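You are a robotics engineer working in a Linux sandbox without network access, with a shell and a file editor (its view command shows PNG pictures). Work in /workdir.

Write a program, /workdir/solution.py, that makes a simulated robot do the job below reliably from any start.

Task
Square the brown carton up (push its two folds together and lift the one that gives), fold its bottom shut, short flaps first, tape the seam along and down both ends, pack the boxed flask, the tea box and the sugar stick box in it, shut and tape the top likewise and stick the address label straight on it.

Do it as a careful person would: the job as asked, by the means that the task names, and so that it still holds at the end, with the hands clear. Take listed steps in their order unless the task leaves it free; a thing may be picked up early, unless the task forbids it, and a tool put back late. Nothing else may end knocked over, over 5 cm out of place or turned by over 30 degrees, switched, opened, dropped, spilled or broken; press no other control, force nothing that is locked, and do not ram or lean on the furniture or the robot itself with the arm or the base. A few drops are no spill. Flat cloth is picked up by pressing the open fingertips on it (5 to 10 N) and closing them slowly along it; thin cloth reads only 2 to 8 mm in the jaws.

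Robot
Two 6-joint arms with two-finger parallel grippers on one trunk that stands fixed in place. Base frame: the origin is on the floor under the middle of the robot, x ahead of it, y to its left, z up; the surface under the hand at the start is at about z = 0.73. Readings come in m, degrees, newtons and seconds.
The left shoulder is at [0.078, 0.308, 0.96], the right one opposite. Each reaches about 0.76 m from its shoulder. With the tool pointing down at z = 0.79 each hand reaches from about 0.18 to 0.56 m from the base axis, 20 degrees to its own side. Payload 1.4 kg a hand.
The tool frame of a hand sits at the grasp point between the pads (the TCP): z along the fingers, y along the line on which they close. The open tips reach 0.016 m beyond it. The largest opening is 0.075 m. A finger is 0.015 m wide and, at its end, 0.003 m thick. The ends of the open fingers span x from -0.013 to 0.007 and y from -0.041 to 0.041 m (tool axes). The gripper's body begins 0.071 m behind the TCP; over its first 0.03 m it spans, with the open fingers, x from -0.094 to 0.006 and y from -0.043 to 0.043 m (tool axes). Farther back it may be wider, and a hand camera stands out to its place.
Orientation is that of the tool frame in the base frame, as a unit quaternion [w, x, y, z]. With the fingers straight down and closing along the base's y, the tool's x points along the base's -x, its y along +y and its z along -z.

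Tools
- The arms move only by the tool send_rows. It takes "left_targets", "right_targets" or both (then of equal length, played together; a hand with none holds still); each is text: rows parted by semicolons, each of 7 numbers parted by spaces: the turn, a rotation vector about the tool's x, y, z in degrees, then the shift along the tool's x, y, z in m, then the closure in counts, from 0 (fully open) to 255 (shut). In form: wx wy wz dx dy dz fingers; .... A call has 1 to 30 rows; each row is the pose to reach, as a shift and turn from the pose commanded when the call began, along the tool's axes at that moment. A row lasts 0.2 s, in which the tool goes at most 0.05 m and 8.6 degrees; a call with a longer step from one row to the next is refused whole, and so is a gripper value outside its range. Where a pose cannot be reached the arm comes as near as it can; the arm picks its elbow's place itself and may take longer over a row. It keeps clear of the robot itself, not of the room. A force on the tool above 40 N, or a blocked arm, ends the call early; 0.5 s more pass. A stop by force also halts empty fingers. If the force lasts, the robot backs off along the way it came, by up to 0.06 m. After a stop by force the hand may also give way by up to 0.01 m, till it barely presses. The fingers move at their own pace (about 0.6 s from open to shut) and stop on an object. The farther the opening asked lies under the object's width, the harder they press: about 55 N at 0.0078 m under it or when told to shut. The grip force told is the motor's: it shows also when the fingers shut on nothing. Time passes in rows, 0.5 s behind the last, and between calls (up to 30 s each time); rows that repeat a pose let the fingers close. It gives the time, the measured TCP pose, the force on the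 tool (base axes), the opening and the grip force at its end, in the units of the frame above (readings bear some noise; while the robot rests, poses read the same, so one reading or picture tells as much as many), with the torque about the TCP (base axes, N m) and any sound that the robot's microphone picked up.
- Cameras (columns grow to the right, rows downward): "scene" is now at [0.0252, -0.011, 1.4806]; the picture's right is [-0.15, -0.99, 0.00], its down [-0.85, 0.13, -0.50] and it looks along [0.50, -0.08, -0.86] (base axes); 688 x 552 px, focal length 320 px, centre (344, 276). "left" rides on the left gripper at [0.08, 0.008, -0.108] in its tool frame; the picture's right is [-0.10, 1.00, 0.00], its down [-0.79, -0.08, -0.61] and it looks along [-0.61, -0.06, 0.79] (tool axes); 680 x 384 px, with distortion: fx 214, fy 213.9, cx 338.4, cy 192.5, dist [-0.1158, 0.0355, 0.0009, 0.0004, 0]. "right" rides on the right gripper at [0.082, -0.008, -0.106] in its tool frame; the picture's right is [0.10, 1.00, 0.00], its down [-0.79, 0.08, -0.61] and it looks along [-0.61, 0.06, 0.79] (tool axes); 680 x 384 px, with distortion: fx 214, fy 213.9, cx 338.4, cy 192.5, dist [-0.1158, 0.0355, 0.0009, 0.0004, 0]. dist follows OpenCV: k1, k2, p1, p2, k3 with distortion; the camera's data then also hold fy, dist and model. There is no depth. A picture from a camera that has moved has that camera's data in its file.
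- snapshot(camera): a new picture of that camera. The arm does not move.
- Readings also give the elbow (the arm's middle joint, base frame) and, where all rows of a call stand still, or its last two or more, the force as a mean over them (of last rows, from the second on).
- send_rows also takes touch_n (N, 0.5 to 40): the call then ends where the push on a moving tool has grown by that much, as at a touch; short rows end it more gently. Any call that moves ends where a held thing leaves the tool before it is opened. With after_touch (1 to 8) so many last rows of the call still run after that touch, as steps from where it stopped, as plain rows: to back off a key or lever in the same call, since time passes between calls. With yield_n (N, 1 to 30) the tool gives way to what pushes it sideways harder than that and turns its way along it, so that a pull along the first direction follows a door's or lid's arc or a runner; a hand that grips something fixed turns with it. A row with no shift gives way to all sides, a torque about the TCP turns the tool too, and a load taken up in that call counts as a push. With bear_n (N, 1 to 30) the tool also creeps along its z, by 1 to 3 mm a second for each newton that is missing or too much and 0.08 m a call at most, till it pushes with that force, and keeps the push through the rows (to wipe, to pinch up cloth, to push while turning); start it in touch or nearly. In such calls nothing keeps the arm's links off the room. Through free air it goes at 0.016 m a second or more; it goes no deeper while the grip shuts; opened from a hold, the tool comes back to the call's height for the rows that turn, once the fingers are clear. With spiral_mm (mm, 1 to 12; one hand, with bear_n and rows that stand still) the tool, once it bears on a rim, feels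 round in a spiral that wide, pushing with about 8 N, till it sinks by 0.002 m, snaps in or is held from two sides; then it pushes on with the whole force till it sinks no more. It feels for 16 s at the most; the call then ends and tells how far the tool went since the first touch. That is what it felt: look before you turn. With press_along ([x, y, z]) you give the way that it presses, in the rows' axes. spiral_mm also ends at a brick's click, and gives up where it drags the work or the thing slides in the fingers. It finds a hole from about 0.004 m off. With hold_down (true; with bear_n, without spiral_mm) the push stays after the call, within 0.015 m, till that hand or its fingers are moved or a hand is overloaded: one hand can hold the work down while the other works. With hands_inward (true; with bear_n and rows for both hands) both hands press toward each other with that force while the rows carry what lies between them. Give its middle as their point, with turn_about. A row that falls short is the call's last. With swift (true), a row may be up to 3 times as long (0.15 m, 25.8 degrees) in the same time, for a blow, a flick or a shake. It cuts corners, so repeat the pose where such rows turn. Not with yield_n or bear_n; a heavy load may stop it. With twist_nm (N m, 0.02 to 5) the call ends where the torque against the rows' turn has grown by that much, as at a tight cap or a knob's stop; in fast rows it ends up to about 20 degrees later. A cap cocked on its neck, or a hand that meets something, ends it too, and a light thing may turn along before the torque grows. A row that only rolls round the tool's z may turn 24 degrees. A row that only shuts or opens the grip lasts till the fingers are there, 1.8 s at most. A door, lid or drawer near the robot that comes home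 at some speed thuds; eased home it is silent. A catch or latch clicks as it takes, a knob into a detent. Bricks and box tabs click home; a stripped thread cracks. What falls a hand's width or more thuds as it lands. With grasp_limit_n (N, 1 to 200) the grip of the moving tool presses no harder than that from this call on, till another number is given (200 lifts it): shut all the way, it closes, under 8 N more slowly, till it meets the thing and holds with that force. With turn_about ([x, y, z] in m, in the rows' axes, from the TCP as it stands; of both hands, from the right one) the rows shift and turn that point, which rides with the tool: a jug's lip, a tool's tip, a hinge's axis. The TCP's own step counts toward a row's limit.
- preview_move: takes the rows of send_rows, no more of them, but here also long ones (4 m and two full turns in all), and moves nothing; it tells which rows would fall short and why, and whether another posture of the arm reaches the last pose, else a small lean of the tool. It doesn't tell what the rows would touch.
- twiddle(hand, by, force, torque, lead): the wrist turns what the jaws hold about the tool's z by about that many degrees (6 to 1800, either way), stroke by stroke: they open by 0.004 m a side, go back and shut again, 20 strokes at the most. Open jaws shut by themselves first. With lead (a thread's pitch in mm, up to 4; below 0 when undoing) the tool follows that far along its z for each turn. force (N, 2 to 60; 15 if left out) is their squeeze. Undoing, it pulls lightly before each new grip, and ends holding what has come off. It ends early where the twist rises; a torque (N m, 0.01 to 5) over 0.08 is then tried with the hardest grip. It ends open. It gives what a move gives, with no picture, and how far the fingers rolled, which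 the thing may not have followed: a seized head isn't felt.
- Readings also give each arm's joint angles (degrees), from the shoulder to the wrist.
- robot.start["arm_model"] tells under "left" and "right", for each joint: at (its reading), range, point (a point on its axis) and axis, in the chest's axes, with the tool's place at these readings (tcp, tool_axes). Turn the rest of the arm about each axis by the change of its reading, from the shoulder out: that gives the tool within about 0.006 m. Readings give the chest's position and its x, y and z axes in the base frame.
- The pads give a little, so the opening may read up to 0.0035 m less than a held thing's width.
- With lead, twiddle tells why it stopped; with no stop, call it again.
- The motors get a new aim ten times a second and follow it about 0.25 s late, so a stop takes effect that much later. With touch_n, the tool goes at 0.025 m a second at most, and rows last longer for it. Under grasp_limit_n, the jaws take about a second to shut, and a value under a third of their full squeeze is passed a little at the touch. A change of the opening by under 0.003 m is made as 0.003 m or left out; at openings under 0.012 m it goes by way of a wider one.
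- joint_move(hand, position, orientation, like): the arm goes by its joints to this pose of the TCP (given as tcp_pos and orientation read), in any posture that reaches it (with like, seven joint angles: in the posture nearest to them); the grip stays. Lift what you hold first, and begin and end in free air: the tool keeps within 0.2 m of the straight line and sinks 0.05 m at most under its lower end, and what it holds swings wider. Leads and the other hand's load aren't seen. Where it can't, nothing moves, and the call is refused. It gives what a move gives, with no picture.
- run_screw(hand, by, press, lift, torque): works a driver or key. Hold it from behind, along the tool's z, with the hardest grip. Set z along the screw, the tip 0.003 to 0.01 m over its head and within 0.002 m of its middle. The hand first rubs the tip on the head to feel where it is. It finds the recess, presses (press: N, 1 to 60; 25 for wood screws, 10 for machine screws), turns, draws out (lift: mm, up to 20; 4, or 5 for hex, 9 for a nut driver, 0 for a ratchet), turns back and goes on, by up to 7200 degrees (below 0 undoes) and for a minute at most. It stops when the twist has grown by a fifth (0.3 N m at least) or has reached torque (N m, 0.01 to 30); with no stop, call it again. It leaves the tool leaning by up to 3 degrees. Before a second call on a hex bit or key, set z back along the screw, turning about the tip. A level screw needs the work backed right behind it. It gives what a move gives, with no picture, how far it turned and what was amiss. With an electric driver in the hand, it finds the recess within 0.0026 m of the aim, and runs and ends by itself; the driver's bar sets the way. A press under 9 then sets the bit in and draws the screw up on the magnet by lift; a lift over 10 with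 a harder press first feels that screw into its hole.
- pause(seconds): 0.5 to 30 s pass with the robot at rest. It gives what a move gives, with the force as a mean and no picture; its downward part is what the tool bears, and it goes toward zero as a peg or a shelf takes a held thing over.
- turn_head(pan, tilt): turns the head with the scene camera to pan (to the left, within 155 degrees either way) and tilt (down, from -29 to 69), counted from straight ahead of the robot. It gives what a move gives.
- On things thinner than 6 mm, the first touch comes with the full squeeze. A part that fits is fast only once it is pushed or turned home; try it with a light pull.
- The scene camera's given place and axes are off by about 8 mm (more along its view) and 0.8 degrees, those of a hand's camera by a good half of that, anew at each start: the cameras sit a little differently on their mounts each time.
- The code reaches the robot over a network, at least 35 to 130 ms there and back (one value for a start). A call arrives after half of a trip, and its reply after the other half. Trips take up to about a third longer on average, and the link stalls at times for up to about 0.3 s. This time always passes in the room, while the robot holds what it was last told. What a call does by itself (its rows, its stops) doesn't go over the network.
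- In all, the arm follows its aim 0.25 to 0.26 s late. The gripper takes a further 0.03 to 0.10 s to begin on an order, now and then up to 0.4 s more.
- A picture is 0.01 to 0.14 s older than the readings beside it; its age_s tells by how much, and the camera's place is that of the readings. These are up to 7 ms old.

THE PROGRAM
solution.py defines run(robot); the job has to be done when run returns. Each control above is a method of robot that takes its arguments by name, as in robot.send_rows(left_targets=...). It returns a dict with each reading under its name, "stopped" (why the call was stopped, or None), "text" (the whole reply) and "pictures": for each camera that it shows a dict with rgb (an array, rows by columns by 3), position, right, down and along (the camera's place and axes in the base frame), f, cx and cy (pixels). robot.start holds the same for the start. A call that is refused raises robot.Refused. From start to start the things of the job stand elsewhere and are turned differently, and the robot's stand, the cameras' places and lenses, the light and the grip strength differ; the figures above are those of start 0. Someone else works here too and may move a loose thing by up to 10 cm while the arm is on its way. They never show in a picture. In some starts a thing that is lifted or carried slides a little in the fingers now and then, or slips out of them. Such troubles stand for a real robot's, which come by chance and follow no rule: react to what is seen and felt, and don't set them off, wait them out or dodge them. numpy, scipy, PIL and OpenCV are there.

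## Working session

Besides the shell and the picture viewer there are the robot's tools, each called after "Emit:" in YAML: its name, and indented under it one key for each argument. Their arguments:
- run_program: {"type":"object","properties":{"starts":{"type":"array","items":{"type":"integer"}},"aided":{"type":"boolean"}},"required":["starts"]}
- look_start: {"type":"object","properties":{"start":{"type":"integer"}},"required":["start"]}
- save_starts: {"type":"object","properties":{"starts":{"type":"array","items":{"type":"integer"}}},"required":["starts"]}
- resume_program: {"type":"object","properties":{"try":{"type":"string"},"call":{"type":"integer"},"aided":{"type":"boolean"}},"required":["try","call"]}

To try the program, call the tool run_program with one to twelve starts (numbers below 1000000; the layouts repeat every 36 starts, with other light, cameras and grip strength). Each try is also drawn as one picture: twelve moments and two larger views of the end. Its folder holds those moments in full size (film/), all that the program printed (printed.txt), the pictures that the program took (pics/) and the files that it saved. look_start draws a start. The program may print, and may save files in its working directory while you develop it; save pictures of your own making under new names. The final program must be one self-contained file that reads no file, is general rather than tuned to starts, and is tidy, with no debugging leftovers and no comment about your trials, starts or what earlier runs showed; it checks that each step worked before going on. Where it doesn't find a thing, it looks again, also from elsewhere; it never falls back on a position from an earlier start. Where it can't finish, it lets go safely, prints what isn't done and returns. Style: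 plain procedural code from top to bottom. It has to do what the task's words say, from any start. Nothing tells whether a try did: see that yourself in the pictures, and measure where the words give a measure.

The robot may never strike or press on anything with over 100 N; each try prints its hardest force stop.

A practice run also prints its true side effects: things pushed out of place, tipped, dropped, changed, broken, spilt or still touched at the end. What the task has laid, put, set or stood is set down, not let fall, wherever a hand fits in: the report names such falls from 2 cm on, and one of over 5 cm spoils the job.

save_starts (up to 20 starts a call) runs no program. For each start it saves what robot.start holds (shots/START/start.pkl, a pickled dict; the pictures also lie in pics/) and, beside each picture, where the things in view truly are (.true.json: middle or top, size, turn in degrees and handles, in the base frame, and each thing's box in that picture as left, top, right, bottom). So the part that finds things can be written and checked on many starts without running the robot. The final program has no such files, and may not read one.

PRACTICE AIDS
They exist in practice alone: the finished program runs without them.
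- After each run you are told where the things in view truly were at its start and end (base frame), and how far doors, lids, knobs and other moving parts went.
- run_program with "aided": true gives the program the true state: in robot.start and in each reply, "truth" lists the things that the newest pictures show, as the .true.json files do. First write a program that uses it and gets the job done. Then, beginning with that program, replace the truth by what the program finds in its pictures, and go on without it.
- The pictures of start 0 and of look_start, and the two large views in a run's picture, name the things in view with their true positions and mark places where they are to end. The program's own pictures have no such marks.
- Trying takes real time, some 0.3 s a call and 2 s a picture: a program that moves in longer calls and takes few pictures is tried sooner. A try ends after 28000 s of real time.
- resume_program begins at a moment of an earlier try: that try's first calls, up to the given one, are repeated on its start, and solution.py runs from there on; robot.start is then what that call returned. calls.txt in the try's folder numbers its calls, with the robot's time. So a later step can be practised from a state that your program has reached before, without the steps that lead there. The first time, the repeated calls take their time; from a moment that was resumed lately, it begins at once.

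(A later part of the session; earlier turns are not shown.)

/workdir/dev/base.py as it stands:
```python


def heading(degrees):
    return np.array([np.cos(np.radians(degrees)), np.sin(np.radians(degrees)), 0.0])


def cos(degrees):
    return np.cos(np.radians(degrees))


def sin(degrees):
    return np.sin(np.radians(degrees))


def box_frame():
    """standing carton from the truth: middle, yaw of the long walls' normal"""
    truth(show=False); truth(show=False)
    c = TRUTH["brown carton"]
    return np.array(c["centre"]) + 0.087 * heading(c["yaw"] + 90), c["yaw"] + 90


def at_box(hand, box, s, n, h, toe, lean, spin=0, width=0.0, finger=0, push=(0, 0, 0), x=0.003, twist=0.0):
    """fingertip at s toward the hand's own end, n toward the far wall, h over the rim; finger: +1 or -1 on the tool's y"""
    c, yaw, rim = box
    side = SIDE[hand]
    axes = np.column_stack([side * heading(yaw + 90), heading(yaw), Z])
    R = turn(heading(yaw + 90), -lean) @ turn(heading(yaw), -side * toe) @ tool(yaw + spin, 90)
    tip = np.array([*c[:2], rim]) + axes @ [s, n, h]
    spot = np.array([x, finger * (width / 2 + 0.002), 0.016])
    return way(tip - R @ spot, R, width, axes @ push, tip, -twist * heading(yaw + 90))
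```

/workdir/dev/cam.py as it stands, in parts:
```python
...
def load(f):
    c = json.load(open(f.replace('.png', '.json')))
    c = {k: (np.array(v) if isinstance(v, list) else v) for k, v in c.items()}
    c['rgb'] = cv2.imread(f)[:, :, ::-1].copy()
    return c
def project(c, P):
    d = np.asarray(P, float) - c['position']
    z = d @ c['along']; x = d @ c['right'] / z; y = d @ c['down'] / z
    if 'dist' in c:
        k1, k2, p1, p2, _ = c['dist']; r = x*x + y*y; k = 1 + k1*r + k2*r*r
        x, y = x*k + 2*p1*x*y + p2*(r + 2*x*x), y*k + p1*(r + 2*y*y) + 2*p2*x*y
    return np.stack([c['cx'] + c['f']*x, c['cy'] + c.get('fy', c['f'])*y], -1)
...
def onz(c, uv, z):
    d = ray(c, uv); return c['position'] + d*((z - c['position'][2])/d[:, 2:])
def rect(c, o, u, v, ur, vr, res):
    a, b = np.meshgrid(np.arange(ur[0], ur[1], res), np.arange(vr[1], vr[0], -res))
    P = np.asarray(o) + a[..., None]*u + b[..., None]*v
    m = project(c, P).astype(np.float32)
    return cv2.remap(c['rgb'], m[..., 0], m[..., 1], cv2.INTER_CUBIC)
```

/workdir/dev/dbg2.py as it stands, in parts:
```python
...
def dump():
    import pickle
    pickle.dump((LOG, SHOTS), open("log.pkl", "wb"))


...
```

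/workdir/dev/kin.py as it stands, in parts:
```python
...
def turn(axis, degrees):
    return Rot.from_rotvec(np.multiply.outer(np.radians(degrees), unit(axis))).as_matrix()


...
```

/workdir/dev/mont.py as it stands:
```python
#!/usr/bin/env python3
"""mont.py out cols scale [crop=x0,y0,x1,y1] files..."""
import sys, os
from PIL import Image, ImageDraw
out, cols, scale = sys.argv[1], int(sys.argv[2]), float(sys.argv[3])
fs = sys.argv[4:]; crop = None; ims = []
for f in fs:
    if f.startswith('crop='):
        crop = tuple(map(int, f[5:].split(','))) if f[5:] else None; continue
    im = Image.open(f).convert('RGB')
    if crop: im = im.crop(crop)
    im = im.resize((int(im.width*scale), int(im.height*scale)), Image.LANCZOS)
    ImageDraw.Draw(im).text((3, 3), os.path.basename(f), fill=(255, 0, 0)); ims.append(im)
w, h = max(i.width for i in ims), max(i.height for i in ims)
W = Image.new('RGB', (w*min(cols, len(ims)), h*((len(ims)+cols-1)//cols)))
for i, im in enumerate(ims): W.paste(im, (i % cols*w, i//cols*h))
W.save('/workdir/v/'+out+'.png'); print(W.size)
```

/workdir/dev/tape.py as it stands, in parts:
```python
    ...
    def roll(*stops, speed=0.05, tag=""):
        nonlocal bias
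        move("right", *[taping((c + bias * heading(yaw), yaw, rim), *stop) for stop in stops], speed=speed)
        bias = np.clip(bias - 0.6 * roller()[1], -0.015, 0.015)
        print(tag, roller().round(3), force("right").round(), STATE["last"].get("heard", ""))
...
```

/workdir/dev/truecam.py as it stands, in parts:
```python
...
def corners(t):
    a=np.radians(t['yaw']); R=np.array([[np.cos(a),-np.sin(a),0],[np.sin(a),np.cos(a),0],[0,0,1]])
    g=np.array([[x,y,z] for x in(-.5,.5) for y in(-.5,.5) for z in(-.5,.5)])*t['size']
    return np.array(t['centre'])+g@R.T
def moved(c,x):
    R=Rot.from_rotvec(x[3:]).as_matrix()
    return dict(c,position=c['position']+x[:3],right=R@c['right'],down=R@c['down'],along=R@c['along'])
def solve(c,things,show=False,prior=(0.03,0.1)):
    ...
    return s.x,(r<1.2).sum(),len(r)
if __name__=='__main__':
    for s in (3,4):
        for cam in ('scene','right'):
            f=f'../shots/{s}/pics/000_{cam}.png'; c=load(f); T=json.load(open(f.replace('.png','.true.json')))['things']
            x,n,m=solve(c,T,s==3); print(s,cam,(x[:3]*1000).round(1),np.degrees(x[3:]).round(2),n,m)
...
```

Emit:
run_program:
  starts: [0,3,9,19,27]
  aided: true

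```text
start 0: the program ran to its end; ended at 59 s after 40 calls; force stops 0; side effects: none; picture: runs/083_start0/film.png
truly, at the start (base frame, m): boxed flask middle [0.328, 0.045, 0.757], turned -90.0 degrees; brown carton inside top [0.408, -0.221, 0.818], turned -90.0 degrees; tea box middle [0.43, 0.172, 0.751], turned 1.0 degrees; sugar stick box middle [0.448, -0.028, 0.747], turned 0.0 degrees; address label middle [0.563, 0.06, 0.805], turned -90.0 degrees; brown carton left bottom flap middle [0.363, -0.186, 0.739], turned to 0.0 degrees (shut 90.0, open 0.0); brown carton front bottom flap middle [0.359, -0.221, 0.732], turned to 0.0 degrees (shut 90.0, open 0.0); brown carton left wall middle [0.453, -0.186, 0.739], turned to 2.0 degrees (shut 90.0, open 0.0); brown carton back bottom flap middle [0.361, -0.391, 0.742], turned to 0.0 degrees (shut 90.0, open 0.0); brown carton back wall middle [0.454, -0.391, 0.742], turned to 178.0 degrees (shut 90.0, open 0.0); brown carton left top flap middle [0.543, -0.185, 0.739], turned to 0.0 degrees (shut 90.0, open 0.0); brown carton front top flap middle [0.547, -0.22, 0.732], turned to 0.0 degrees (shut 90.0, open 0.0); brown carton back top flap middle [0.548, -0.39, 0.742], turned to 0.0 degrees (shut 90.0, open 0.0); label feeder middle [0.589, 0.06, 0.767], turned -90.0 degrees
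truly, at the end (base frame, m): boxed flask middle [0.328, 0.045, 0.757], turned -90.0 degrees; brown carton inside top [0.408, -0.221, 0.818], turned -90.0 degrees; tea box middle [0.43, 0.172, 0.751], turned 1.0 degrees; sugar stick box middle [0.448, -0.028, 0.747], turned 0.0 degrees; address label middle [0.563, 0.06, 0.805], turned -90.0 degrees; brown carton back wall middle [0.454, -0.391, 0.742], turned to 178.0 degrees (shut 90.0, open 0.0); brown carton left wall middle [0.453, -0.186, 0.739], turned to 2.0 degrees (shut 90.0, open 0.0); brown carton back bottom flap middle [0.361, -0.391, 0.742], turned to 0.0 degrees (shut 90.0, open 0.0); brown carton back top flap middle [0.548, -0.39, 0.742], turned to 0.0 degrees (shut 90.0, open 0.0); brown carton front bottom flap middle [0.359, -0.221, 0.732], turned to 0.0 degrees (shut 90.0, open 0.0); brown carton front top flap middle [0.547, -0.22, 0.732], turned to 0.0 degrees (shut 90.0, open 0.0); label feeder middle [0.589, 0.06, 0.767], turned -90.0 degrees; brown carton left bottom flap middle [0.363, -0.186, 0.739], turned to 0.0 degrees (shut 90.0, open 0.0); brown carton left top flap middle [0.543, -0.185, 0.739], turned to 0.0 degrees (shut 90.0, open 0.0); red tape gun middle [0.492, -0.651, 0.759], turned 10.0 degrees; leaflet middle [0.827, -0.3, 0.863], turned -90.0 degrees
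truly, parts that move: brown carton left bottom flap turns from 90 (shut) to 0 (open) degrees: 0 at the start, 0 to 0 on the way, 0 at the end; brown carton front bottom flap turns from 90 (shut) to 0 (open) degrees: 0 at the start, 0 to 0 on the way, 0 at the end; brown carton left wall turns from 90 (shut) to 0 (open) degrees: 2 at the start, 2 to 2 on the way, 2 at the end; brown carton back bottom flap turns from 90 (shut) to 0 (open) degrees: 0 at the start, 0 to 0 on the way, 0 at the end; brown carton back wall turns from 90 (shut) to 0 (open) degrees: 178 at the start, 178 to 178 on the way, 178 at the end; brown carton left top flap turns from 90 (shut) to 0 (open) degrees: 0 at the start, 0 to 0 on the way, 0 at the end; brown carton front top flap turns from 90 (shut) to 0 (open) degrees: 0 at the start, 0 to 0 on the way, 0 at the end; brown carton back top flap turns from 90 (shut) to 0 (open) degrees: 0 at the start, 0 to 0 on the way, 0 at the end

start 3: the program ran to its end; ended at 59 s after 40 calls; force stops 0; side effects: none; picture: runs/083_start3/film.png
truly, at the start (base frame, m): brown carton middle [0.428, -0.198, 0.732], turned -96.0 degrees; boxed flask middle [0.322, 0.074, 0.757], turned -85.0 degrees; brown carton inside top [0.384, -0.193, 0.818], turned -96.0 degrees; tea box middle [0.37, 0.254, 0.751], turned 131.0 degrees; sugar stick box middle [0.48, 0.046, 0.747], turned 77.0 degrees; address label middle [0.587, 0.097, 0.805], turned -98.0 degrees; brown carton left bottom flap middle [0.342, -0.153, 0.739], turned to 0.0 degrees (shut 90.0, open 0.0); brown carton front bottom flap middle [0.335, -0.187, 0.732], turned to 0.0 degrees (shut 90.0, open 0.0); brown carton left wall middle [0.432, -0.163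, 0.739], turned to 2.0 degrees (shut 90.0, open 0.0); brown carton back bottom flap middle [0.316, -0.356, 0.742], turned to 0.0 degrees (shut 90.0, open 0.0); brown carton left top flap middle [0.521, -0.173, 0.739], turned to 0.0 degrees (shut 90.0, open 0.0); brown carton back wall middle [0.409, -0.367, 0.742], turned to 178.0 degrees (shut 90.0, open 0.0); brown carton front top flap middle [0.521, -0.208, 0.732], turned to 0.0 degrees (shut 90.0, open 0.0); brown carton back top flap middle [0.503, -0.377, 0.742], turned to 0.0 degrees (shut 90.0, open 0.0)
truly, at the end (base frame, m): boxed flask middle [0.322, 0.074, 0.757], turned -85.0 degrees; brown carton inside top [0.384, -0.193, 0.818], turned -96.0 degrees; tea box middle [0.37, 0.254, 0.751], turned 131.0 degrees; sugar stick box middle [0.48, 0.046, 0.747], turned 77.0 degrees; address label middle [0.587, 0.097, 0.805], turned -98.0 degrees; brown carton back wall middle [0.409, -0.367, 0.742], turned to 178.0 degrees (shut 90.0, open 0.0); brown carton back top flap middle [0.503, -0.377, 0.742], turned to 0.0 degrees (shut 90.0, open 0.0); label feeder middle [0.613, 0.094, 0.767], turned -98.0 degrees; brown carton front top flap middle [0.521, -0.208, 0.732], turned to 0.0 degrees (shut 90.0, open 0.0); brown carton left wall middle [0.432, -0.163, 0.739], turned to 2.0 degrees (shut 90.0, open 0.0); brown carton back bottom flap middle [0.316, -0.356, 0.742], turned to 0.0 degrees (shut 90.0, open 0.0); brown carton left top flap middle [0.521, -0.173, 0.739], turned to 0.0 degrees (shut 90.0, open 0.0); brown carton front bottom flap middle [0.335, -0.187, 0.732], turned to 0.0 degrees (shut 90.0, open 0.0); brown carton left bottom flap middle [0.342, -0.153, 0.739], turned to 0.0 degrees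 (shut 90.0, open 0.0); red tape gun middle [0.496, -0.6, 0.759], turned -1.0 degrees; leaflet middle [0.811, -0.284, 0.863], turned -87.0 degrees
truly, parts that move: brown carton left bottom flap turns from 90 (shut) to 0 (open) degrees: 0 at the start, 0 to 0 on the way, 0 at the end; brown carton front bottom flap turns from 90 (shut) to 0 (open) degrees: 0 at the start, 0 to 0 on the way, 0 at the end; brown carton left wall turns from 90 (shut) to 0 (open) degrees: 2 at the start, 2 to 2 on the way, 2 at the end; brown carton back bottom flap turns from 90 (shut) to 0 (open) degrees: 0 at the start, 0 to 0 on the way, 0 at the end; brown carton left top flap turns from 90 (shut) to 0 (open) degrees: 0 at the start, 0 to 0 on the way, 0 at the end; brown carton back wall turns from 90 (shut) to 0 (open) degrees: 178 at the start, 178 to 178 on the way, 178 at the end; brown carton front top flap turns from 90 (shut) to 0 (open) degrees: 0 at the start, 0 to 0 on the way, 0 at the end; brown carton back top flap turns from 90 (shut) to 0 (open) degrees: 0 at the start, 0 to 0 on the way, 0 at the end

start 9: the program ran to its end; ended at 62 s after 40 calls; force stops 0; side effects: none; picture: runs/083_start9/film.png
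truly, at the start (base frame, m): boxed flask middle [0.378, 0.195, 0.757], turned -90.0 degrees; brown carton inside top [0.487, -0.056, 0.818], turned -95.0 degrees; tea box middle [0.504, 0.3, 0.751], turned 173.0 degrees; sugar stick box middle [0.498, 0.122, 0.747], turned 0.0 degrees; address label middle [0.613, 0.21, 0.805], turned -90.0 degrees; brown carton back bottom flap middle [0.422, -0.22, 0.742], turned to 0.0 degrees (shut 90.0, open 0.0); brown carton front bottom flap middle [0.438, -0.051, 0.732], turned to 0.0 degrees (shut 90.0, open 0.0); brown carton left bottom flap middle [0.445, -0.016, 0.739], turned to 0.0 degrees (shut 90.0, open 0.0); brown carton back wall middle [0.515, -0.229, 0.742], turned to 178.0 degrees (shut 90.0, open 0.0); brown carton left wall middle [0.535, -0.025, 0.739], turned to 2.0 degrees (shut 90.0, open 0.0); brown carton back top flap middle [0.609, -0.238, 0.742], turned to 0.0 degrees (shut 90.0, open 0.0); brown carton left top flap middle [0.624, -0.033, 0.739], turned to 0.0 degrees (shut 90.0, open 0.0); label feeder middle [0.639, 0.21, 0.767], turned -90.0 degrees
truly, at the end (base frame, m): boxed flask middle [0.378, 0.195, 0.757], turned -90.0 degrees; brown carton inside top [0.487, -0.056, 0.818], turned -95.0 degrees; tea box middle [0.504, 0.3, 0.751], turned 173.0 degrees; sugar stick box middle [0.498, 0.122, 0.747], turned 0.0 degrees; address label middle [0.613, 0.21, 0.805], turned -90.0 degrees; brown carton back bottom flap middle [0.422, -0.22, 0.742], turned to 0.0 degrees (shut 90.0, open 0.0); brown carton back wall middle [0.515, -0.229, 0.742], turned to 178.0 degrees (shut 90.0, open 0.0); label feeder middle [0.639, 0.21, 0.767], turned -90.0 degrees; brown carton left bottom flap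 middle [0.445, -0.016, 0.739], turned to 0.0 degrees (shut 90.0, open 0.0); brown carton back top flap middle [0.609, -0.238, 0.742], turned to 0.0 degrees (shut 90.0, open 0.0); brown carton left wall middle [0.535, -0.025, 0.739], turned to 2.0 degrees (shut 90.0, open 0.0); brown carton front bottom flap middle [0.438, -0.051, 0.732], turned to 0.0 degrees (shut 90.0, open 0.0); red tape gun middle [0.542, -0.501, 0.759], turned 10.0 degrees; brown carton left top flap middle [0.624, -0.033, 0.739], turned to 0.0 degrees (shut 90.0, open 0.0); brown carton front top flap middle [0.625, -0.069, 0.732], turned to 0.0 degrees (shut 90.0, open 0.0)
truly, parts that move: brown carton back bottom flap turns from 90 (shut) to 0 (open) degrees: 0 at the start, 0 to 0 on the way, 0 at the end; brown carton front bottom flap turns from 90 (shut) to 0 (open) degrees: 0 at the start, 0 to 0 on the way, 0 at the end; brown carton left bottom flap turns from 90 (shut) to 0 (open) degrees: 0 at the start, 0 to 0 on the way, 0 at the end; brown carton back wall turns from 90 (shut) to 0 (open) degrees: 178 at the start, 178 to 178 on the way, 178 at the end; brown carton left wall turns from 90 (shut) to 0 (open) degrees: 2 at the start, 2 to 2 on the way, 2 at the end; brown carton back top flap turns from 90 (shut) to 0 (open) degrees: 0 at the start, 0 to 0 on the way, 0 at the end; brown carton left top flap turns from 90 (shut) to 0 (open) degrees: 0 at the start, 0 to 0 on the way, 0 at the end; brown carton front top flap turns from 90 (shut) to 0 (open) degrees: 0 at the start, 0 to 0 on the way, 0 at the end

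start 19: the program ran to its end; ended at 62 s after 40 calls; force stops 0; side effects: none; picture: runs/083_start19/film.png
truly, at the start (base frame, m): brown carton middle [0.433, -0.255, 0.732], turned -88.0 degrees; boxed flask middle [0.329, 0.039, 0.757], turned -86.0 degrees; brown carton inside top [0.389, -0.257, 0.818], turned -88.0 degrees; tea box middle [0.446, 0.152, 0.751], turned 112.0 degrees; sugar stick box middle [0.445, -0.055, 0.747], turned 18.0 degrees; address label middle [0.581, -0.009, 0.805], turned -71.0 degrees; brown carton left bottom flap middle [0.342, -0.224, 0.739], turned to 0.0 degrees (shut 90.0, open 0.0); brown carton front bottom flap middle [0.34, -0.259, 0.732], turned to 0.0 degrees (shut 90.0, open 0.0); brown carton left wall middle [0.432, -0.22, 0.739], turned to 2.0 degrees (shut 90.0, open 0.0); brown carton back bottom flap middle [0.346, -0.429, 0.742], turned to 0.0 degrees (shut 90.0, open 0.0); brown carton back wall middle [0.44, -0.425, 0.742], turned to 178.0 degrees (shut 90.0, open 0.0); brown carton left top flap middle [0.522, -0.217, 0.739], turned to 0.0 degrees (shut 90.0, open 0.0); brown carton front top flap middle [0.527, -0.252, 0.732], turned to 0.0 degrees (shut 90.0, open 0.0); brown carton back top flap middle [0.534, -0.422, 0.742], turned to 0.0 degrees (shut 90.0, open 0.0); label feeder middle [0.605, -0.001, 0.767], turned -71.0 degrees
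truly, at the end (base frame, m): boxed flask middle [0.329, 0.039, 0.757], turned -86.0 degrees; brown carton inside top [0.389, -0.257, 0.818], turned -88.0 degrees; tea box middle [0.446, 0.152, 0.751], turned 112.0 degrees; sugar stick box middle [0.445, -0.055, 0.747], turned 18.0 degrees; address label middle [0.581, -0.009, 0.805], turned -71.0 degrees; brown carton left wall middle [0.432, -0.22, 0.739], turned to 2.0 degrees (shut 90.0, open 0.0); brown carton front top flap middle [0.527, -0.252, 0.732], turned to 0.0 degrees (shut 90.0, open 0.0); brown carton left top flap middle [0.522, -0.217, 0.739], turned to 0.0 degrees (shut 90.0, open 0.0); brown carton back wall middle [0.44, -0.425, 0.742], turned to 178.0 degrees (shut 90.0, open 0.0); brown carton front bottom flap middle [0.34, -0.259, 0.732], turned to 0.0 degrees (shut 90.0, open 0.0); brown carton left bottom flap middle [0.342, -0.224, 0.739], turned to 0.0 degrees (shut 90.0, open 0.0); brown carton back top flap middle [0.534, -0.422, 0.742], turned to 0.0 degrees (shut 90.0, open 0.0); brown carton back bottom flap middle [0.346, -0.429, 0.742], turned to 0.0 degrees (shut 90.0, open 0.0); label feeder middle [0.605, -0.001, 0.767], turned -71.0 degrees; leaflet middle [0.847, -0.335, 0.863], turned -94.0 degrees; red tape gun middle [0.524, -0.675, 0.759], turned 1.0 degrees
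truly, parts that move: brown carton left bottom flap turns from 90 (shut) to 0 (open) degrees: 0 at the start, 0 to 0 on the way, 0 at the end; brown carton front bottom flap turns from 90 (shut) to 0 (open) degrees: 0 at the start, 0 to 0 on the way, 0 at the end; brown carton left wall turns from 90 (shut) to 0 (open) degrees: 2 at the start, 2 to 2 on the way, 2 at the end; brown carton back bottom flap turns from 90 (shut) to 0 (open) degrees: 0 at the start, 0 to 0 on the way, 0 at the end; brown carton back wall turns from 90 (shut) to 0 (open) degrees: 178 at the start, 178 to 178 on the way, 178 at the end; brown carton left top flap turns from 90 (shut) to 0 (open) degrees: 0 at the start, 0 to 0 on the way, 0 at the end; brown carton front top flap turns from 90 (shut) to 0 (open) degrees: 0 at the start, 0 to 0 on the way, 0 at the end; brown carton back top flap turns from 90 (shut) to 0 (open) degrees: 0 at the start, 0 to 0 on the way, 0 at the end

start 27: the program ran to its end; ended at 59 s after 40 calls; force stops 0; side effects: none; picture: runs/083_start27/film.png
truly, at the start (base frame, m): brown carton middle [0.466, -0.216, 0.732], turned -69.0 degrees; boxed flask middle [0.383, 0.253, 0.757], turned -95.0 degrees; brown carton inside top [0.424, -0.232, 0.818], turned -69.0 degrees; tea box middle [0.497, 0.181, 0.751], turned 115.0 degrees; sugar stick box middle [0.418, 0.049, 0.747], turned 36.0 degrees; address label middle [0.627, 0.138, 0.805], turned -111.0 degrees; brown carton left bottom flap middle [0.37, -0.215, 0.739], turned to 0.0 degrees (shut 90.0, open 0.0); brown carton front bottom flap middle [0.378, -0.249, 0.732], turned to 0.0 degrees (shut 90.0, open 0.0); brown carton left wall middle [0.454, -0.183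, 0.739], turned to 2.0 degrees (shut 90.0, open 0.0); brown carton left top flap middle [0.538, -0.152, 0.739], turned to 0.0 degrees (shut 90.0, open 0.0); brown carton front top flap middle [0.554, -0.183, 0.732], turned to 0.0 degrees (shut 90.0, open 0.0); brown carton back bottom flap middle [0.438, -0.408, 0.742], turned to 0.0 degrees (shut 90.0, open 0.0); brown carton back wall middle [0.526, -0.375, 0.742], turned to 178.0 degrees (shut 90.0, open 0.0); brown carton back top flap middle [0.614, -0.342, 0.742], turned to 0.0 degrees (shut 90.0, open 0.0)
truly, at the end (base frame, m): boxed flask middle [0.383, 0.253, 0.757], turned -95.0 degrees; brown carton inside top [0.424, -0.232, 0.818], turned -69.0 degrees; tea box middle [0.497, 0.181, 0.751], turned 115.0 degrees; sugar stick box middle [0.418, 0.049, 0.747], turned 36.0 degrees; address label middle [0.627, 0.138, 0.805], turned -111.0 degrees; brown carton front bottom flap middle [0.378, -0.249, 0.732], turned to 0.0 degrees (shut 90.0, open 0.0); brown carton back wall middle [0.526, -0.375, 0.742], turned to 178.0 degrees (shut 90.0, open 0.0); brown carton back bottom flap middle [0.438, -0.408, 0.742], turned to 0.0 degrees (shut 90.0, open 0.0); brown carton left wall middle [0.454, -0.183, 0.739], turned to 2.0 degrees (shut 90.0, open 0.0); brown carton left bottom flap middle [0.37, -0.215, 0.739], turned to 0.0 degrees (shut 90.0, open 0.0); label feeder middle [0.652, 0.129, 0.767], turned -111.0 degrees; brown carton front top flap middle [0.554, -0.183, 0.732], turned to 0.0 degrees (shut 90.0, open 0.0); brown carton back top flap middle [0.614, -0.342, 0.742], turned to 0.0 degrees (shut 90.0, open 0.0); brown carton left top flap middle [0.538, -0.152, 0.739], turned to 0.0 degrees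 (shut 90.0, open 0.0); red tape gun middle [0.627, -0.582, 0.759], turned 31.0 degrees; leaflet middle [0.83, -0.199, 0.863], turned -92.0 degrees
truly, parts that move: brown carton left bottom flap turns from 90 (shut) to 0 (open) degrees: 0 at the start, 0 to 0 on the way, 0 at the end; brown carton front bottom flap turns from 90 (shut) to 0 (open) degrees: 0 at the start, 0 to 0 on the way, 0 at the end; brown carton left wall turns from 90 (shut) to 0 (open) degrees: 2 at the start, 2 to 2 on the way, 2 at the end; brown carton left top flap turns from 90 (shut) to 0 (open) degrees: 0 at the start, 0 to 0 on the way, 0 at the end; brown carton front top flap turns from 90 (shut) to 0 (open) degrees: 0 at the start, 0 to 0 on the way, 0 at the end; brown carton back bottom flap turns from 90 (shut) to 0 (open) degrees: 0 at the start, 0 to 0 on the way, 0 at the end; brown carton back wall turns from 90 (shut) to 0 (open) degrees: 178 at the start, 178 to 178 on the way, 178 at the end; brown carton back top flap turns from 90 (shut) to 0 (open) degrees: 0 at the start, 0 to 0 on the way, 0 at the end
```

```bash
ls /workdir/runs | tail -6
```

```text
082_start22
083_start0
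083_start19
083_start27
083_start3
083_start9
```

```bash
cd /workdir; ls runs/083_start0/pics/*.png | xargs -n1 basename | tr '\n' ' '; F=($(ls runs/083_start19/pics/*scene.png)); G=($(ls runs/083_start3/pics/*scene.png)); python dev/mont.py a 2 1 ${F[1]} ${G[1]} ${F[4]} ${G[7]}
```

```text
000_left.png 000_right.png 000_scene.png 005_scene.png 006_scene.png 010_scene.png 011_left.png 012_right.png 015_scene.png 016_left.png 017_right.png 020_scene.png 021_left.png 022_right.png 026_scene.png 027_left.png 028_right.png 032_scene.png 033_left.png 034_right.png 038_scene.png 039_left.png 040_right.png 044_scene.png 045_left.png 046_right.png (1376, 1104)
```

View /workdir/v/a.png

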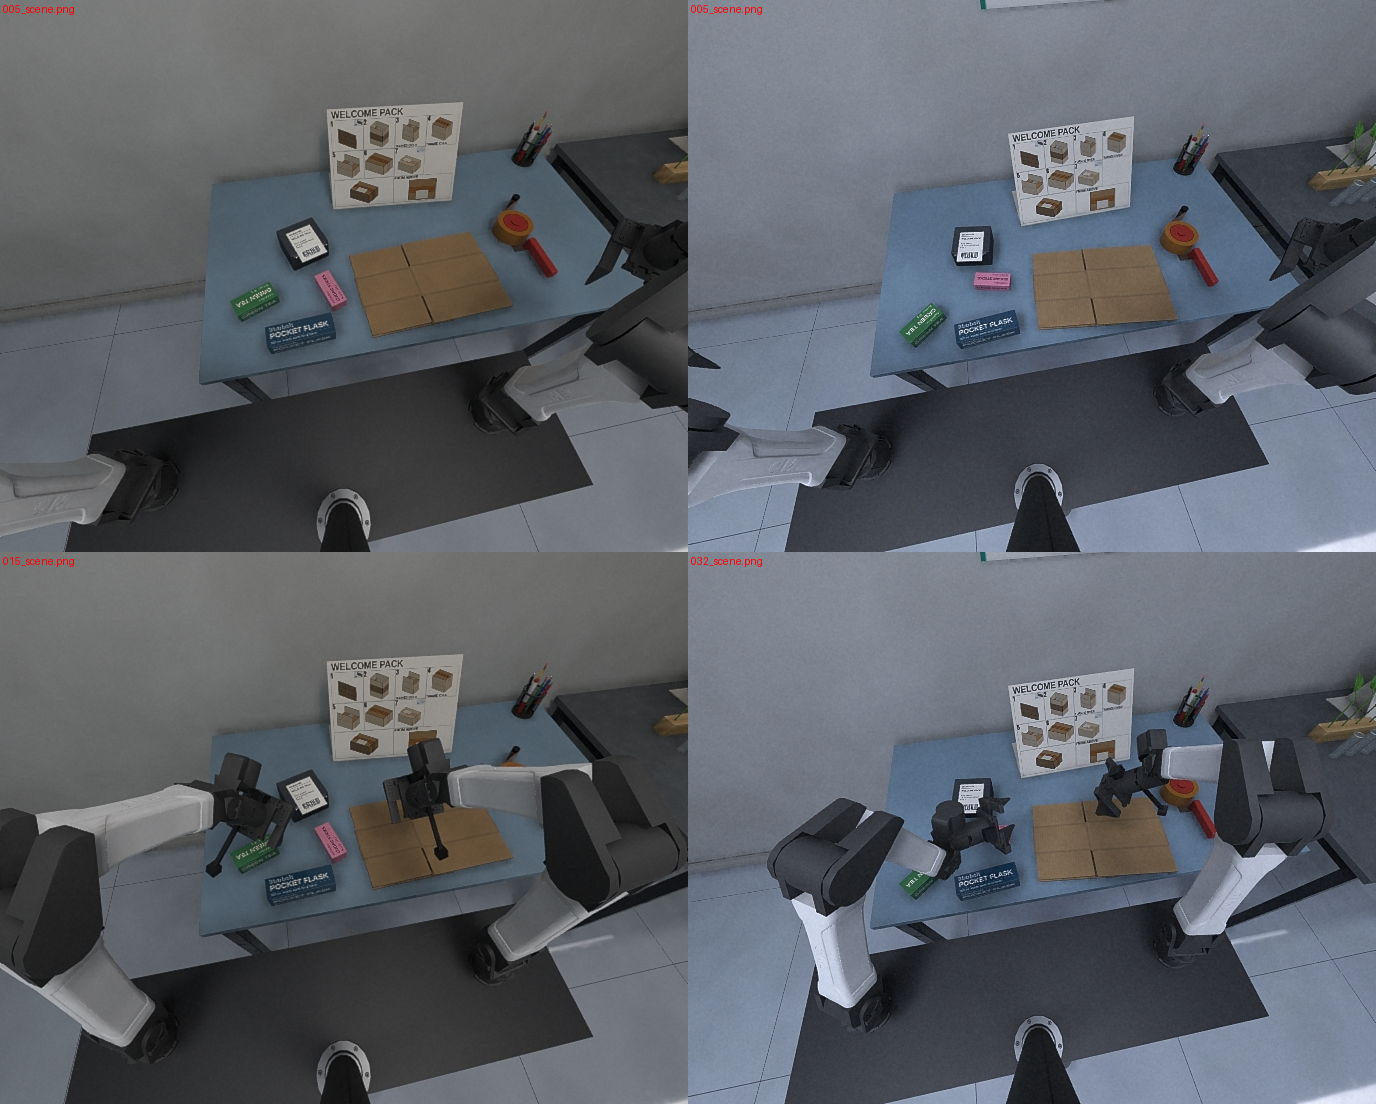

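```bash
cd /workdir/dev; cat > colours.py <<'EOF'
from truecam import *
import cv2, pickle
rows={}; cams={}
for s in range(36):
    f=f'../shots/{s}/pics/000_scene.png'; c=load(f); T=json.load(open(f.replace('.png','.true.json')))['things']
    x,n,m=solve(c,T,prior=(0.008,0.012)); c2=moved(c,x); cams[s]=(x,n,m,c['f'])
    img=cv2.GaussianBlur(c['rgb'].astype(np.float32),(0,0),0.8)+1
    L=np.log(img); F=np.dstack([L[...,0]-L[...,1],L[...,2]-L[...,1],L[...,1]])
    def samp(P):
        uv=project(c2,P).round().astype(int).reshape(-1,2); return F[uv[:,1].clip(0,551),uv[:,0].clip(0,687)]
    g=np.stack(np.meshgrid(np.linspace(.38,.7,30),np.linspace(-.4,.3,40),[0.73]),-1)
    v=samp(g); v=v[(v[:,1]-v[:,0]>0.2)]; tab=np.median(v,0); rows.setdefault('table abs',[]).append(tab)
    for t in T:
        if 'size' in t and len(t['size'])==3 and t['name'] in('boxed flask','tea box','sugar stick box','address label','brown carton'):
            a=np.radians(t['yaw']); R=np.array([[np.cos(a),-np.sin(a),0],[np.sin(a),np.cos(a),0],[0,0,1]])
            g=np.stack(np.meshgrid(np.linspace(-.45,.45,20),np.linspace(-.4,.4,9),[0.5]),-1).reshape(-1,3)*t['size']
            v=samp(np.array(t['centre'])+g@R.T)-tab
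            rows.setdefault(t['name'],[]).append(np.median(v,0))
    rows.setdefault('plate',[]).append(np.median(samp(np.array([[0.1,y,0.89] for y in np.linspace(-.15,.15,20)])),0)-tab)
for n,v in rows.items():
    v=np.array(v); print(n.ljust(16),len(v),'p10',np.percentile(v,10,0).round(2),'med',np.median(v,0).round(2),'p90',np.percentile(v,90,0).round(2))
X=np.array([v[0] for v in cams.values()]); print((X[:,:3].std(0)*1000).round(1),np.degrees(X[:,3:].std(0)).round(2),sorted(v[3] for v in cams.values())[::5])
pickle.dump(cams,open('cams.pkl','wb'))
EOF
python colours.py
```

```text
table abs        36 p10 [-0.23  0.11  4.58] med [-0.2   0.15  4.71] p90 [-0.16  0.17  4.88]
boxed flask      36 p10 [-0.17  0.05 -0.47] med [-0.1   0.06 -0.34] p90 [-0.08  0.1  -0.26]
tea box          36 p10 [-0.34 -0.48 -0.9 ] med [-0.27 -0.46 -0.03] p90 [ 0.15 -0.09  0.03]
sugar stick box  36 p10 [ 0.61  0.06 -0.05] med [0.63 0.07 0.02] p90 [0.64 0.07 0.05]
address label    36 p10 [ 0.17 -0.14 -0.14] med [ 0.18 -0.13  0.54] p90 [ 0.19 -0.11  0.6 ]
plate            36 p10 [ 0.16 -0.09 -0.68] med [ 0.17 -0.08 -0.63] p90 [ 0.17 -0.08 -0.52]
brown carton     20 p10 [ 0.36 -0.44 -0.29] med [ 0.38 -0.43 -0.21] p90 [ 0.39 -0.39 -0.14]
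[5.3 4.3 6.7] [0.35 0.29 0.47] [258.6, 272.3, 281.4, 297.0, 309.3, 319.7, 328.9, 342.7]
```

```bash
cd /workdir/dev; cat > plate.py <<'EOF'
from truecam import *
import cv2, pickle, glob
from scipy.ndimage import map_coordinates
cams=pickle.load(open('cams.pkl','rb'))
c=load('../runs/083_start19/pics/005_scene.png')
print(onz(c,[[93,435],[592,485],[65,551],[400,527],[300,397]],0.89))
import pickle
d=pickle.load(open('/workdir/shots/3/start.pkl','rb')); print(d['arm_model']['left'][0] if isinstance(d['arm_model']['left'],list) else {k:(v if k!='joints' else v[:2]) for k,v in d['arm_model']['left'].items()})
ims=[]
for s in (0,3,9,14,19,27):
    c=moved(load(f'../shots/{s}/pics/000_scene.png'),cams[s][0])
    ims.append(rect(c,[0,0,0.89],np.array([0,-1,0]),np.array([1,0,0]),(-0.55,0.55),(-0.16,0.22),0.0017))
cv2.imwrite('../v/a.png',np.vstack([np.hstack(ims[i:i+2]) for i in (0,2,4)])[:,:,::-1])
EOF
python plate.py
```

```text
[[ 0.14355899  0.41632537  0.89      ]
 [-0.07456359 -0.40683054  0.89      ]
 [-0.01164581  0.41644388  0.89      ]
 [-0.07146017 -0.08316394  0.89      ]
 [ 0.14323052  0.05055189  0.89      ]]
{'at': [-26.47, 5.27, 0.0, 104.56, 70.13, 90.84, -26.51], 'range': [[-148.0, 173.0], [-88.0, 118.0], [0.0, 0.0], [2.0, 175.0], [-88.0, 88.0], [2.0, 178.0], [-118.0, 118.0]], 'point': [[0.06, 0.3, -0.0409], [0.0779, 0.3089, 0.0], [0.0779, 0.3089, 0.0], [0.0996, 0.3197, 0.2629], [0.3242, 0.4315, 0.2362], [0.3596, 0.4491, 0.1622], [0.324, 0.432, 0.1269]], 'axis': [[0.0, 0.0, -1.0], [-0.4457, 0.8952, 0.0], [0.0, 0.0, 0.0], [-0.4457, 0.8952, 0.0], [-0.4457, 0.8952, 0.0], [0.8952, 0.4457, 0.0007], [0.0059, -0.0134, 0.9999]], 'slides': [False, False, False, False, False, False, False], 'tcp': [0.2792, 0.4338, -0.0038], 'tool_axes': [[-1.0, 0.0007, 0.0059], [0.0008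, 0.9999, 0.0134], [-0.0059, 0.0134, -0.9999]]}
```

View /workdir/v/a.png

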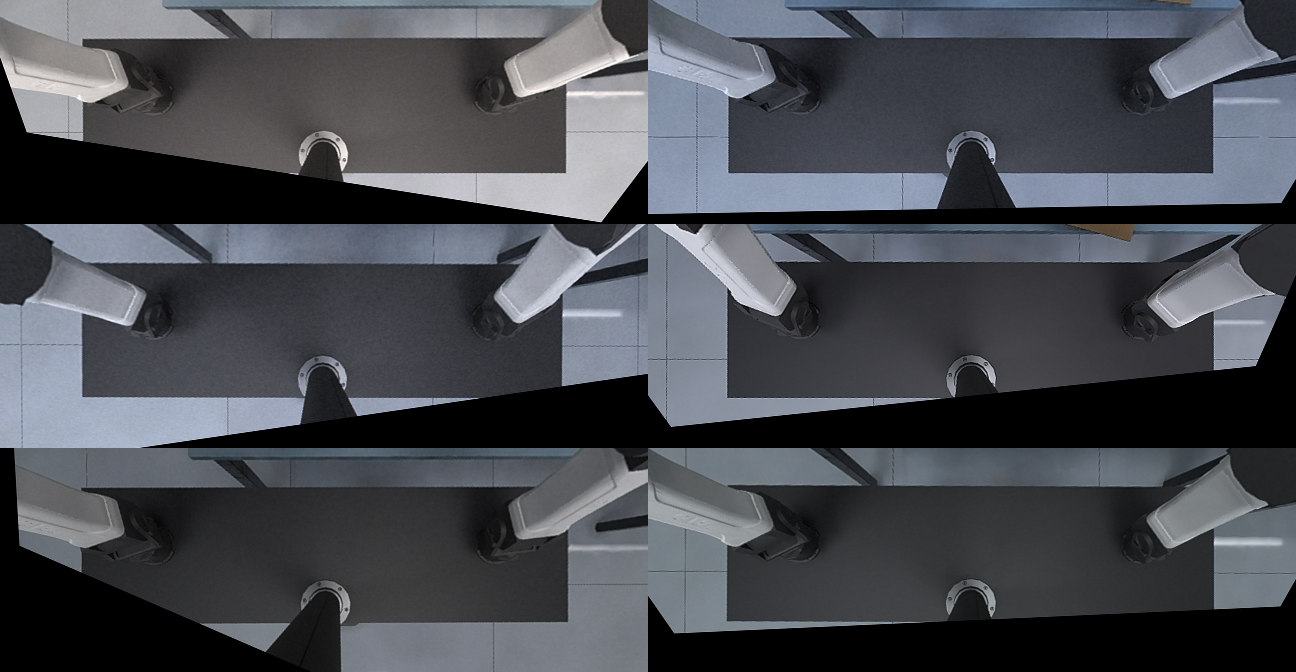

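```bash
cd /workdir/dev; cat > plate.py <<'EOF'
from truecam import *
import cv2, pickle, glob
from scipy.ndimage import map_coordinates
from scipy.sparse import lil_matrix
cams=pickle.load(open('cams.pkl','rb'))
def outline(g):
    x0,x1,y,z=g
    return np.array([[x0,-y,z],[x1,-y,z],[x1,y,z],[x0,y,z]])
def edge_hits(c,g,reach):
    grey=cv2.GaussianBlur(c['rgb'].astype(np.float32).mean(2),(0,0),0.7)
    uv=project(c,outline(g)); mid=uv.mean(0); hits=[]
    t=np.arange(-reach,reach+.1,0.25)
    for k in range(4):
        a,b=uv[k],uv[(k+1)%4]; d=(b-a)/np.linalg.norm(b-a); n=np.array([d[1],-d[0]]); n*=np.sign(n@(a-mid))
        p=np.linspace(a,b,int(np.linalg.norm(b-a)/4))[1:-1]
        p=p[(p>reach+2).all(1)&(p<np.array(grey.shape[::-1])-reach-3).all(1)]
        if not len(p): continue
        s=p[:,None]+t[:,None]*n
        v=np.mean([map_coordinates(grey,[s[...,1]+o*d[1],s[...,0]+o*d[0]],order=1) for o in(-1.5,0,1.5)],0)
        gr=v[:,6:]-v[:,:-6]; i=gr.argmax(1); ok=(gr.max(1)>8)&(i>0)&(i<gr.shape[1]-1)
        for pp,ii,row in zip(p[ok],i[ok],gr[ok]):
            hits.append((k,*(pp+n*(t[ii+3]+0.125*(row[ii-1]-row[ii+1])/(row[ii-1]-2*row[ii]+row[ii+1]-1e-6)))))
    return np.array(hits)
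def line_res(c,g,hits):
    uv=project(c,outline(g)); k=hits[:,0].astype(int); a,b=uv[k],uv[(k+1)%4]; d=(b-a)/np.linalg.norm(b-a,axis=1)[:,None]
    return d[:,0]*(hits[:,2]-a[:,1])-d[:,1]*(hits[:,1]-a[:,0])
def box_res(c,T):
    out=[]
    for t in T:
        if 'box' in t and len(t.get('size',[]))==3 and t['name'] in('boxed flask','tea box','sugar stick box','address label','label feeder'):
            uv=project(c,corners(t)); out.append(np.r_[uv.min(0),uv.max(0)]-t['box'])
    return np.ravel(out)
def calibrate(c,g):
    x=np.zeros(6)
    for reach,scale in((14,3),(4,0.5),(3,0.3)):
        hits=edge_hits(moved(c,x),g,reach)
        x=least_squares(lambda x:np.r_[line_res(moved(c,x),g,hits),x[:3]/0.006*.3,x[3:]/0.008*.3],x,loss='cauchy',f_scale=scale).x
    return x,hits
if __name__=='__main__':
    g=np.array([-0.075,0.155,0.41,0.89]); data=[]
    for s in range(36):
        f=f'../shots/{s}/pics/000_scene.png'; c=load(f); T=json.load(open(f.replace('.png','.true.json')))['things']
        x,hits=calibrate(c,g); r=line_res(moved(c,x),g,hits); data.append((c,T,hits[np.abs(r)<0.6][::3],x))
    def res(v):
        return np.concatenate([np.r_[line_res(moved(c,v[4+6*i:10+6*i]),v[:4],h),box_res(moved(c,v[4+6*i:10+6*i]),T)] for i,(c,T,h,x) in enumerate(data)])
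    v0=np.r_[g,np.ravel([d[3] for d in data])]; sizes=[len(h)+len(box_res(c,T)) for c,T,h,x in data]
    S=lil_matrix((sum(sizes),len(v0))); S[:,:4]=1; o=0
    for i,n in enumerate(sizes): S[o:o+n,4+6*i:10+6*i]=1; o+=n
    s=least_squares(res,v0,jac_sparsity=S,loss='soft_l1',f_scale=.5,x_scale=0.001,max_nfev=40); g=s.x[:4]; print(g.round(4),np.abs(s.fun).mean())
    X=s.x[4:].reshape(-1,6); print(X.mean(0).round(4),X.std(0).round(4))
    E=[]
    for c,T,h,_ in data:
        x,hits=calibrate(c,g); r=box_res(moved(c,x),T).reshape(-1,2); E.append([*np.median(r,0),*np.bincount(hits[:,0].astype(int),minlength=4)])
    E=np.array(E); print(E[:,:2].mean(0),E[:,:2].std(0)); print(E[np.abs(E[:,:2]).max(1)>0.6].round(1))
EOF
time python plate.py
```

```text
[-0.0794  0.1602  0.4289  0.8682] 0.2347410486346793
[-0.0015  0.0003  0.0039  0.0002  0.0011 -0.0019] [0.0056 0.0059 0.0077 0.007  0.0067 0.0086]
[-0.28499932  0.07628934] [1.21307703 0.33906371]
[[-7.40e+00 -1.20e+00  0.00e+00  1.25e+02  0.00e+00  0.00e+00]
 [ 1.00e-01  6.00e-01  1.80e+01  9.80e+01  1.40e+01  9.00e+01]]
real	0m6.149s
user	0m6.246s
sys	0m0.064s
```

```bash
cd /workdir/dev
cat > vis.py <<'EOF'


import cv2
from scipy.ndimage import map_coordinates
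from scipy.optimize import least_squares

CORNERS = np.array([[x, y, z] for x in (-0.5, 0.5) for y in (-0.5, 0.5) for z in (-0.5, 0.5)])
PLATE = np.array([[-0.08, -0.43, 0.87], [0.16, -0.43, 0.87], [0.16, 0.43, 0.87], [-0.08, 0.43, 0.87]])


def project(view, points):
    d = (points - view["position"]) @ view["axes"]
    return view["middle"] + view["f"] * d[..., :2] / np.maximum(d[..., 2:], 0.02)


def on_level(view, pixels, z):
    rays = np.c_[(np.reshape(pixels, (-1, 2)) - view["middle"]) / view["f"], np.ones(np.size(pixels) // 2)] @ view["axes"].T
    return view["position"] + rays * (z - view["position"][2]) / rays[:, 2:]


def moved(view, error):
    return dict(view, position=view["position"] + error[:3], axes=Rot.from_rotvec(error[3:]).as_matrix() @ view["axes"])


def develop(picture):
    """A picture without distortion, with its colours as logarithms of red/green, blue/green and green."""
    rgb = np.asarray(picture["rgb"])
    if picture.get("dist") is not None:
        lens = np.array([[picture["f"], 0, picture["cx"]], [0, picture["fy"], picture["cy"]], [0, 0, 1]])
        rgb = cv2.undistort(rgb, lens, np.array(picture["dist"], float))
    light = np.log(cv2.GaussianBlur(rgb.astype(np.float32), (0, 0), 0.7) + 1)
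    colour = np.dstack([light[..., 0] - light[..., 1], light[..., 2] - light[..., 1], light[..., 1]])
    blue = colour[(colour[..., 1] - colour[..., 0] > 0.2) & (colour[..., 2] > 4.1)]
    blue = blue[blue[:, 1] - blue[:, 0] > np.percentile(blue[:, 1] - blue[:, 0], 90) - 0.08]
    return {"rgb": rgb, "colour": colour - np.median(blue, axis=0), "position": np.array(picture["position"]), "f": picture["f"],
            "axes": np.column_stack([picture[k] for k in ("right", "down", "along")]), "middle": np.array([picture["cx"], picture["cy"]]) - 0.5}


def outline(view, parts):
    mask = np.zeros(view["rgb"].shape[:2], np.uint8)
    for part in parts:
        cv2.fillConvexPoly(mask, cv2.convexHull(np.round(16 * project(view, part)).astype(np.int32)), 1, shift=4)
    return mask


def fit(scene, evidence, guess, spread, reaches=(12, 6, 3, 2)):
    """Moves a model till its outline lies on the evidence's steps. scene(x) gives the view and the model's convex parts;
    the evidence is +1 on the thing, -1 beside it and NaN where it is hidden. Returns x and the number of points that agree."""
    def pixels(x):
        view, parts = scene(x)
        return project(view, np.concatenate(parts))
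    x, agree = np.array(guess, float), 0
    for reach in reaches:
        view, parts = scene(x)
        uv, first, spots = pixels(x), 0, []
        for part in parts:
            hull = first + cv2.convexHull(uv[first:first + len(part)].astype(np.float32), returnPoints=False)[:, 0]
            first += len(part)
            for i, j in zip(hull, np.roll(hull, -1)):
                count = min(int(np.linalg.norm(uv[j] - uv[i]) / 2.5), 60)
                spots += [(i, j, (k + 0.5) / count) for k in range(count)]
        i, j, part = np.array(spots).T
        i, j, part = i.astype(int), j.astype(int), part[:, None]
        along = (uv[j] - uv[i]) / np.linalg.norm(uv[j] - uv[i], axis=1)[:, None]
        out = along[:, ::-1] * [1, -1]
        at = uv[i] + part * (uv[j] - uv[i])
        inner = map_coordinates(outline(view, parts), (at + 1.8 * out).T[::-1], order=0, cval=1)
        offsets = np.arange(-reach - 2, reach + 2.1, 0.25)
        line = np.mean([map_coordinates(evidence, (at[:, None] + offsets[:, None] * out[:, None] + k * along[:, None]).T[::-1], order=1, cval=np.nan).T for k in (-1, 0, 1)], axis=0)
        step = np.nan_to_num(sum(line[:, 8 - k:line.shape[1] - 8 - k] - line[:, 8 + k:line.shape[1] - 8 + k] for k in (2, 4, 6, 8)) / 8)
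        best = (step * (1 - 0.3 * (offsets[8:-8] / reach) ** 2)).argmax(1)
        keep = (inner == 0) & (step.max(1) > 0.3) & (best > 0) & (best < step.shape[1] - 1)
        i, j, part, out, at = i[keep], j[keep], part[keep], out[keep], (at + offsets[8 + best][:, None] * out)[keep]

        def misfit(x):
            uv = pixels(x)
            return np.r_[((uv[i] + part * (uv[j] - uv[i]) - at) * out).sum(1), (x - guess) / spread]
        result = least_squares(misfit, x, x_scale=spread, loss="cauchy", f_scale=reach / 4, max_nfev=12, ftol=1e-3)
        x, agree = result.x, int((np.abs(result.fun[:-len(x)]) < 1).sum())
    return x, agree


def calibrate(view):
    """The scene camera's error, from the outline of the robot's own base plate."""
    return fit(lambda x: (moved(view, x), [PLATE]), -4 * view["colour"][..., 2], np.zeros(6), np.full(6, 0.01), (14, 7, 4, 2, 2))


def tinted(view, red, blue):
    """+1 where the colour is (red, blue), -1 where it is the table's"""
    along = (view["colour"][..., 0] * red + view["colour"][..., 1] * blue) / (red * red + blue * blue)
    return np.clip(2 * along - 1, -1, 1)


def block(centre, yaw, size):
    return np.asarray(centre) + (CORNERS * size) @ turn(Z, yaw).T
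EOF
cat > V.py <<'EOF'
import types, pickle, glob, json, cv2, numpy as np
from cam import load
def mod(*files):
    N = types.ModuleType("N"); N.MOCK = True; exec("".join(open("/workdir/dev/"+f).read() for f in files), N.__dict__); return N
def shots(run):
    LOG, SHOTS = pickle.load(open(f"/workdir/runs/{run}/log.pkl", "rb"))
    files = sorted(glob.glob(f"/workdir/runs/{run}/pics/*.png"), key=lambda f: int(f.split("/")[-1].split("_")[0]))[-len(SHOTS):]
    return list(zip(files, SHOTS))
def draw(N, view, parts, crop=None, scale=3):
    uv = N.project(view, np.concatenate(parts)); H, W = view["rgb"].shape[:2]
    x0, y0, x1, y1 = crop or (max(int(uv[:,0].min())-20,0), max(int(uv[:,1].min())-20,0), min(int(uv[:,0].max())+20,W), min(int(uv[:,1].max())+20,H))
    im = cv2.resize(view["rgb"][y0:y1, x0:x1], None, fx=scale, fy=scale, interpolation=cv2.INTER_CUBIC)[:, :, ::-1].copy()
    for p in parts:
        h = cv2.convexHull(np.round(((N.project(view, p) - [x0, y0] + .5) * scale - .5) * 16).astype(np.int32))
        cv2.polylines(im, [h], True, (0, 255, 255), 1, cv2.LINE_AA, 4)
    return im
def sheet(ims, cols, name="a"):
    h = max(i.shape[0] for i in ims); w = max(i.shape[1] for i in ims); S = np.zeros((h * -(-len(ims) // cols), w * cols, 3), np.uint8)
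    for k, i in enumerate(ims): S[k // cols * h:k // cols * h + i.shape[0], k % cols * w:k % cols * w + i.shape[1]] = i
    cv2.imwrite(f"/workdir/v/{name}.png", S); print(S.shape)
EOF
cat > t.py <<'EOF'
from V import *
import time
N=mod("kin.py","motion2.py","base.py","vis.py")
COL={"tea box":(-.27,-.46),"sugar stick box":(.63,.07)}
for s in (0,3,9,19,27):
    S=shots(f"083_start{s}"); T={}
    for f,(cam,last,seen) in S: T.update(seen)
    v=N.develop(load(S[0][0])); t0=time.time(); e,n=N.calibrate(v); t1=time.time()-t0; v=N.moved(v,e)
    out=f"{s} cal {(e[:3]*1000).round()} {np.degrees(e[3:]).round(2)} n={n} {t1:.2f}s"
    for name,col in COL.items():
        t=T[name]; g=np.r_[t['centre'][:2],t['yaw']]
        x,n=N.fit(lambda x:(v,[N.block([x[0],x[1],t['centre'][2]],x[2],t['size'])]),N.tinted(v,*col),g+[.01,-.01,5],np.array([.05,.05,20]))
        out+=f" | {((x-g)*[1000,1000,1]).round(1)} {n}"
    t=T['front top flap']; a=T['brown carton inside' if 'brown carton inside' in T else 'inside']['yaw']; c=(np.array(t['centre'])+T['front bottom flap']['centre'])/2
    g=np.r_[(c-0.085*N.heading(a+180))[:2],a]
    x,n=N.fit(lambda x:(v,[N.block([x[0],x[1],0.7365],x[2],[.413,.273,.011])]),N.tinted(v,.38,-.43),g+[.01,-.01,5],np.array([.05,.05,20]))
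    print(out+f" | {((x-g)*[1000,1000,1]).round(1)} {n}")
EOF
python t.py
```

```text
0 cal [ 5.  5. 14.] [ 0.4   0.1  -0.25] n=129 0.03s | [4.3 3.9 1. ] 45 | [5.9 0.3 1.9] 38 | [ 5.1 -4.6  1.1] 184
3 cal [-9.  6. 14.] [ 0.67 -0.13  0.05] n=162 0.02s | [2.3 2.8 0. ] 50 | [ 4.5  0.4 -0.8] 39 | [ 2.  -3.2  0.3] 163
9 cal [-0.  1. 24.] [0.18 0.17 0.58] n=177 0.02s | [7.2 4.8 0.7] 39 | [ 8.5  2.9 -0.7] 35 | [ 5.9 -2.3  0.2] 145
19 cal [5. 3. 6.] [-0.52 -0.06 -0.79] n=135 0.02s | [ 3.6  2.  -0.2] 52 | [ 5.3 -2.2  0.7] 42 | [ 3.6 -4.4  0.8] 173
27 cal [-13.  -3.  14.] [-0.36  0.17 -0.51] n=144 0.02s | [4.9 3.2 0.7] 49 | [6.8 0.4 0.5] 44 | [ 4.7 -4.8  0.2] 163
```

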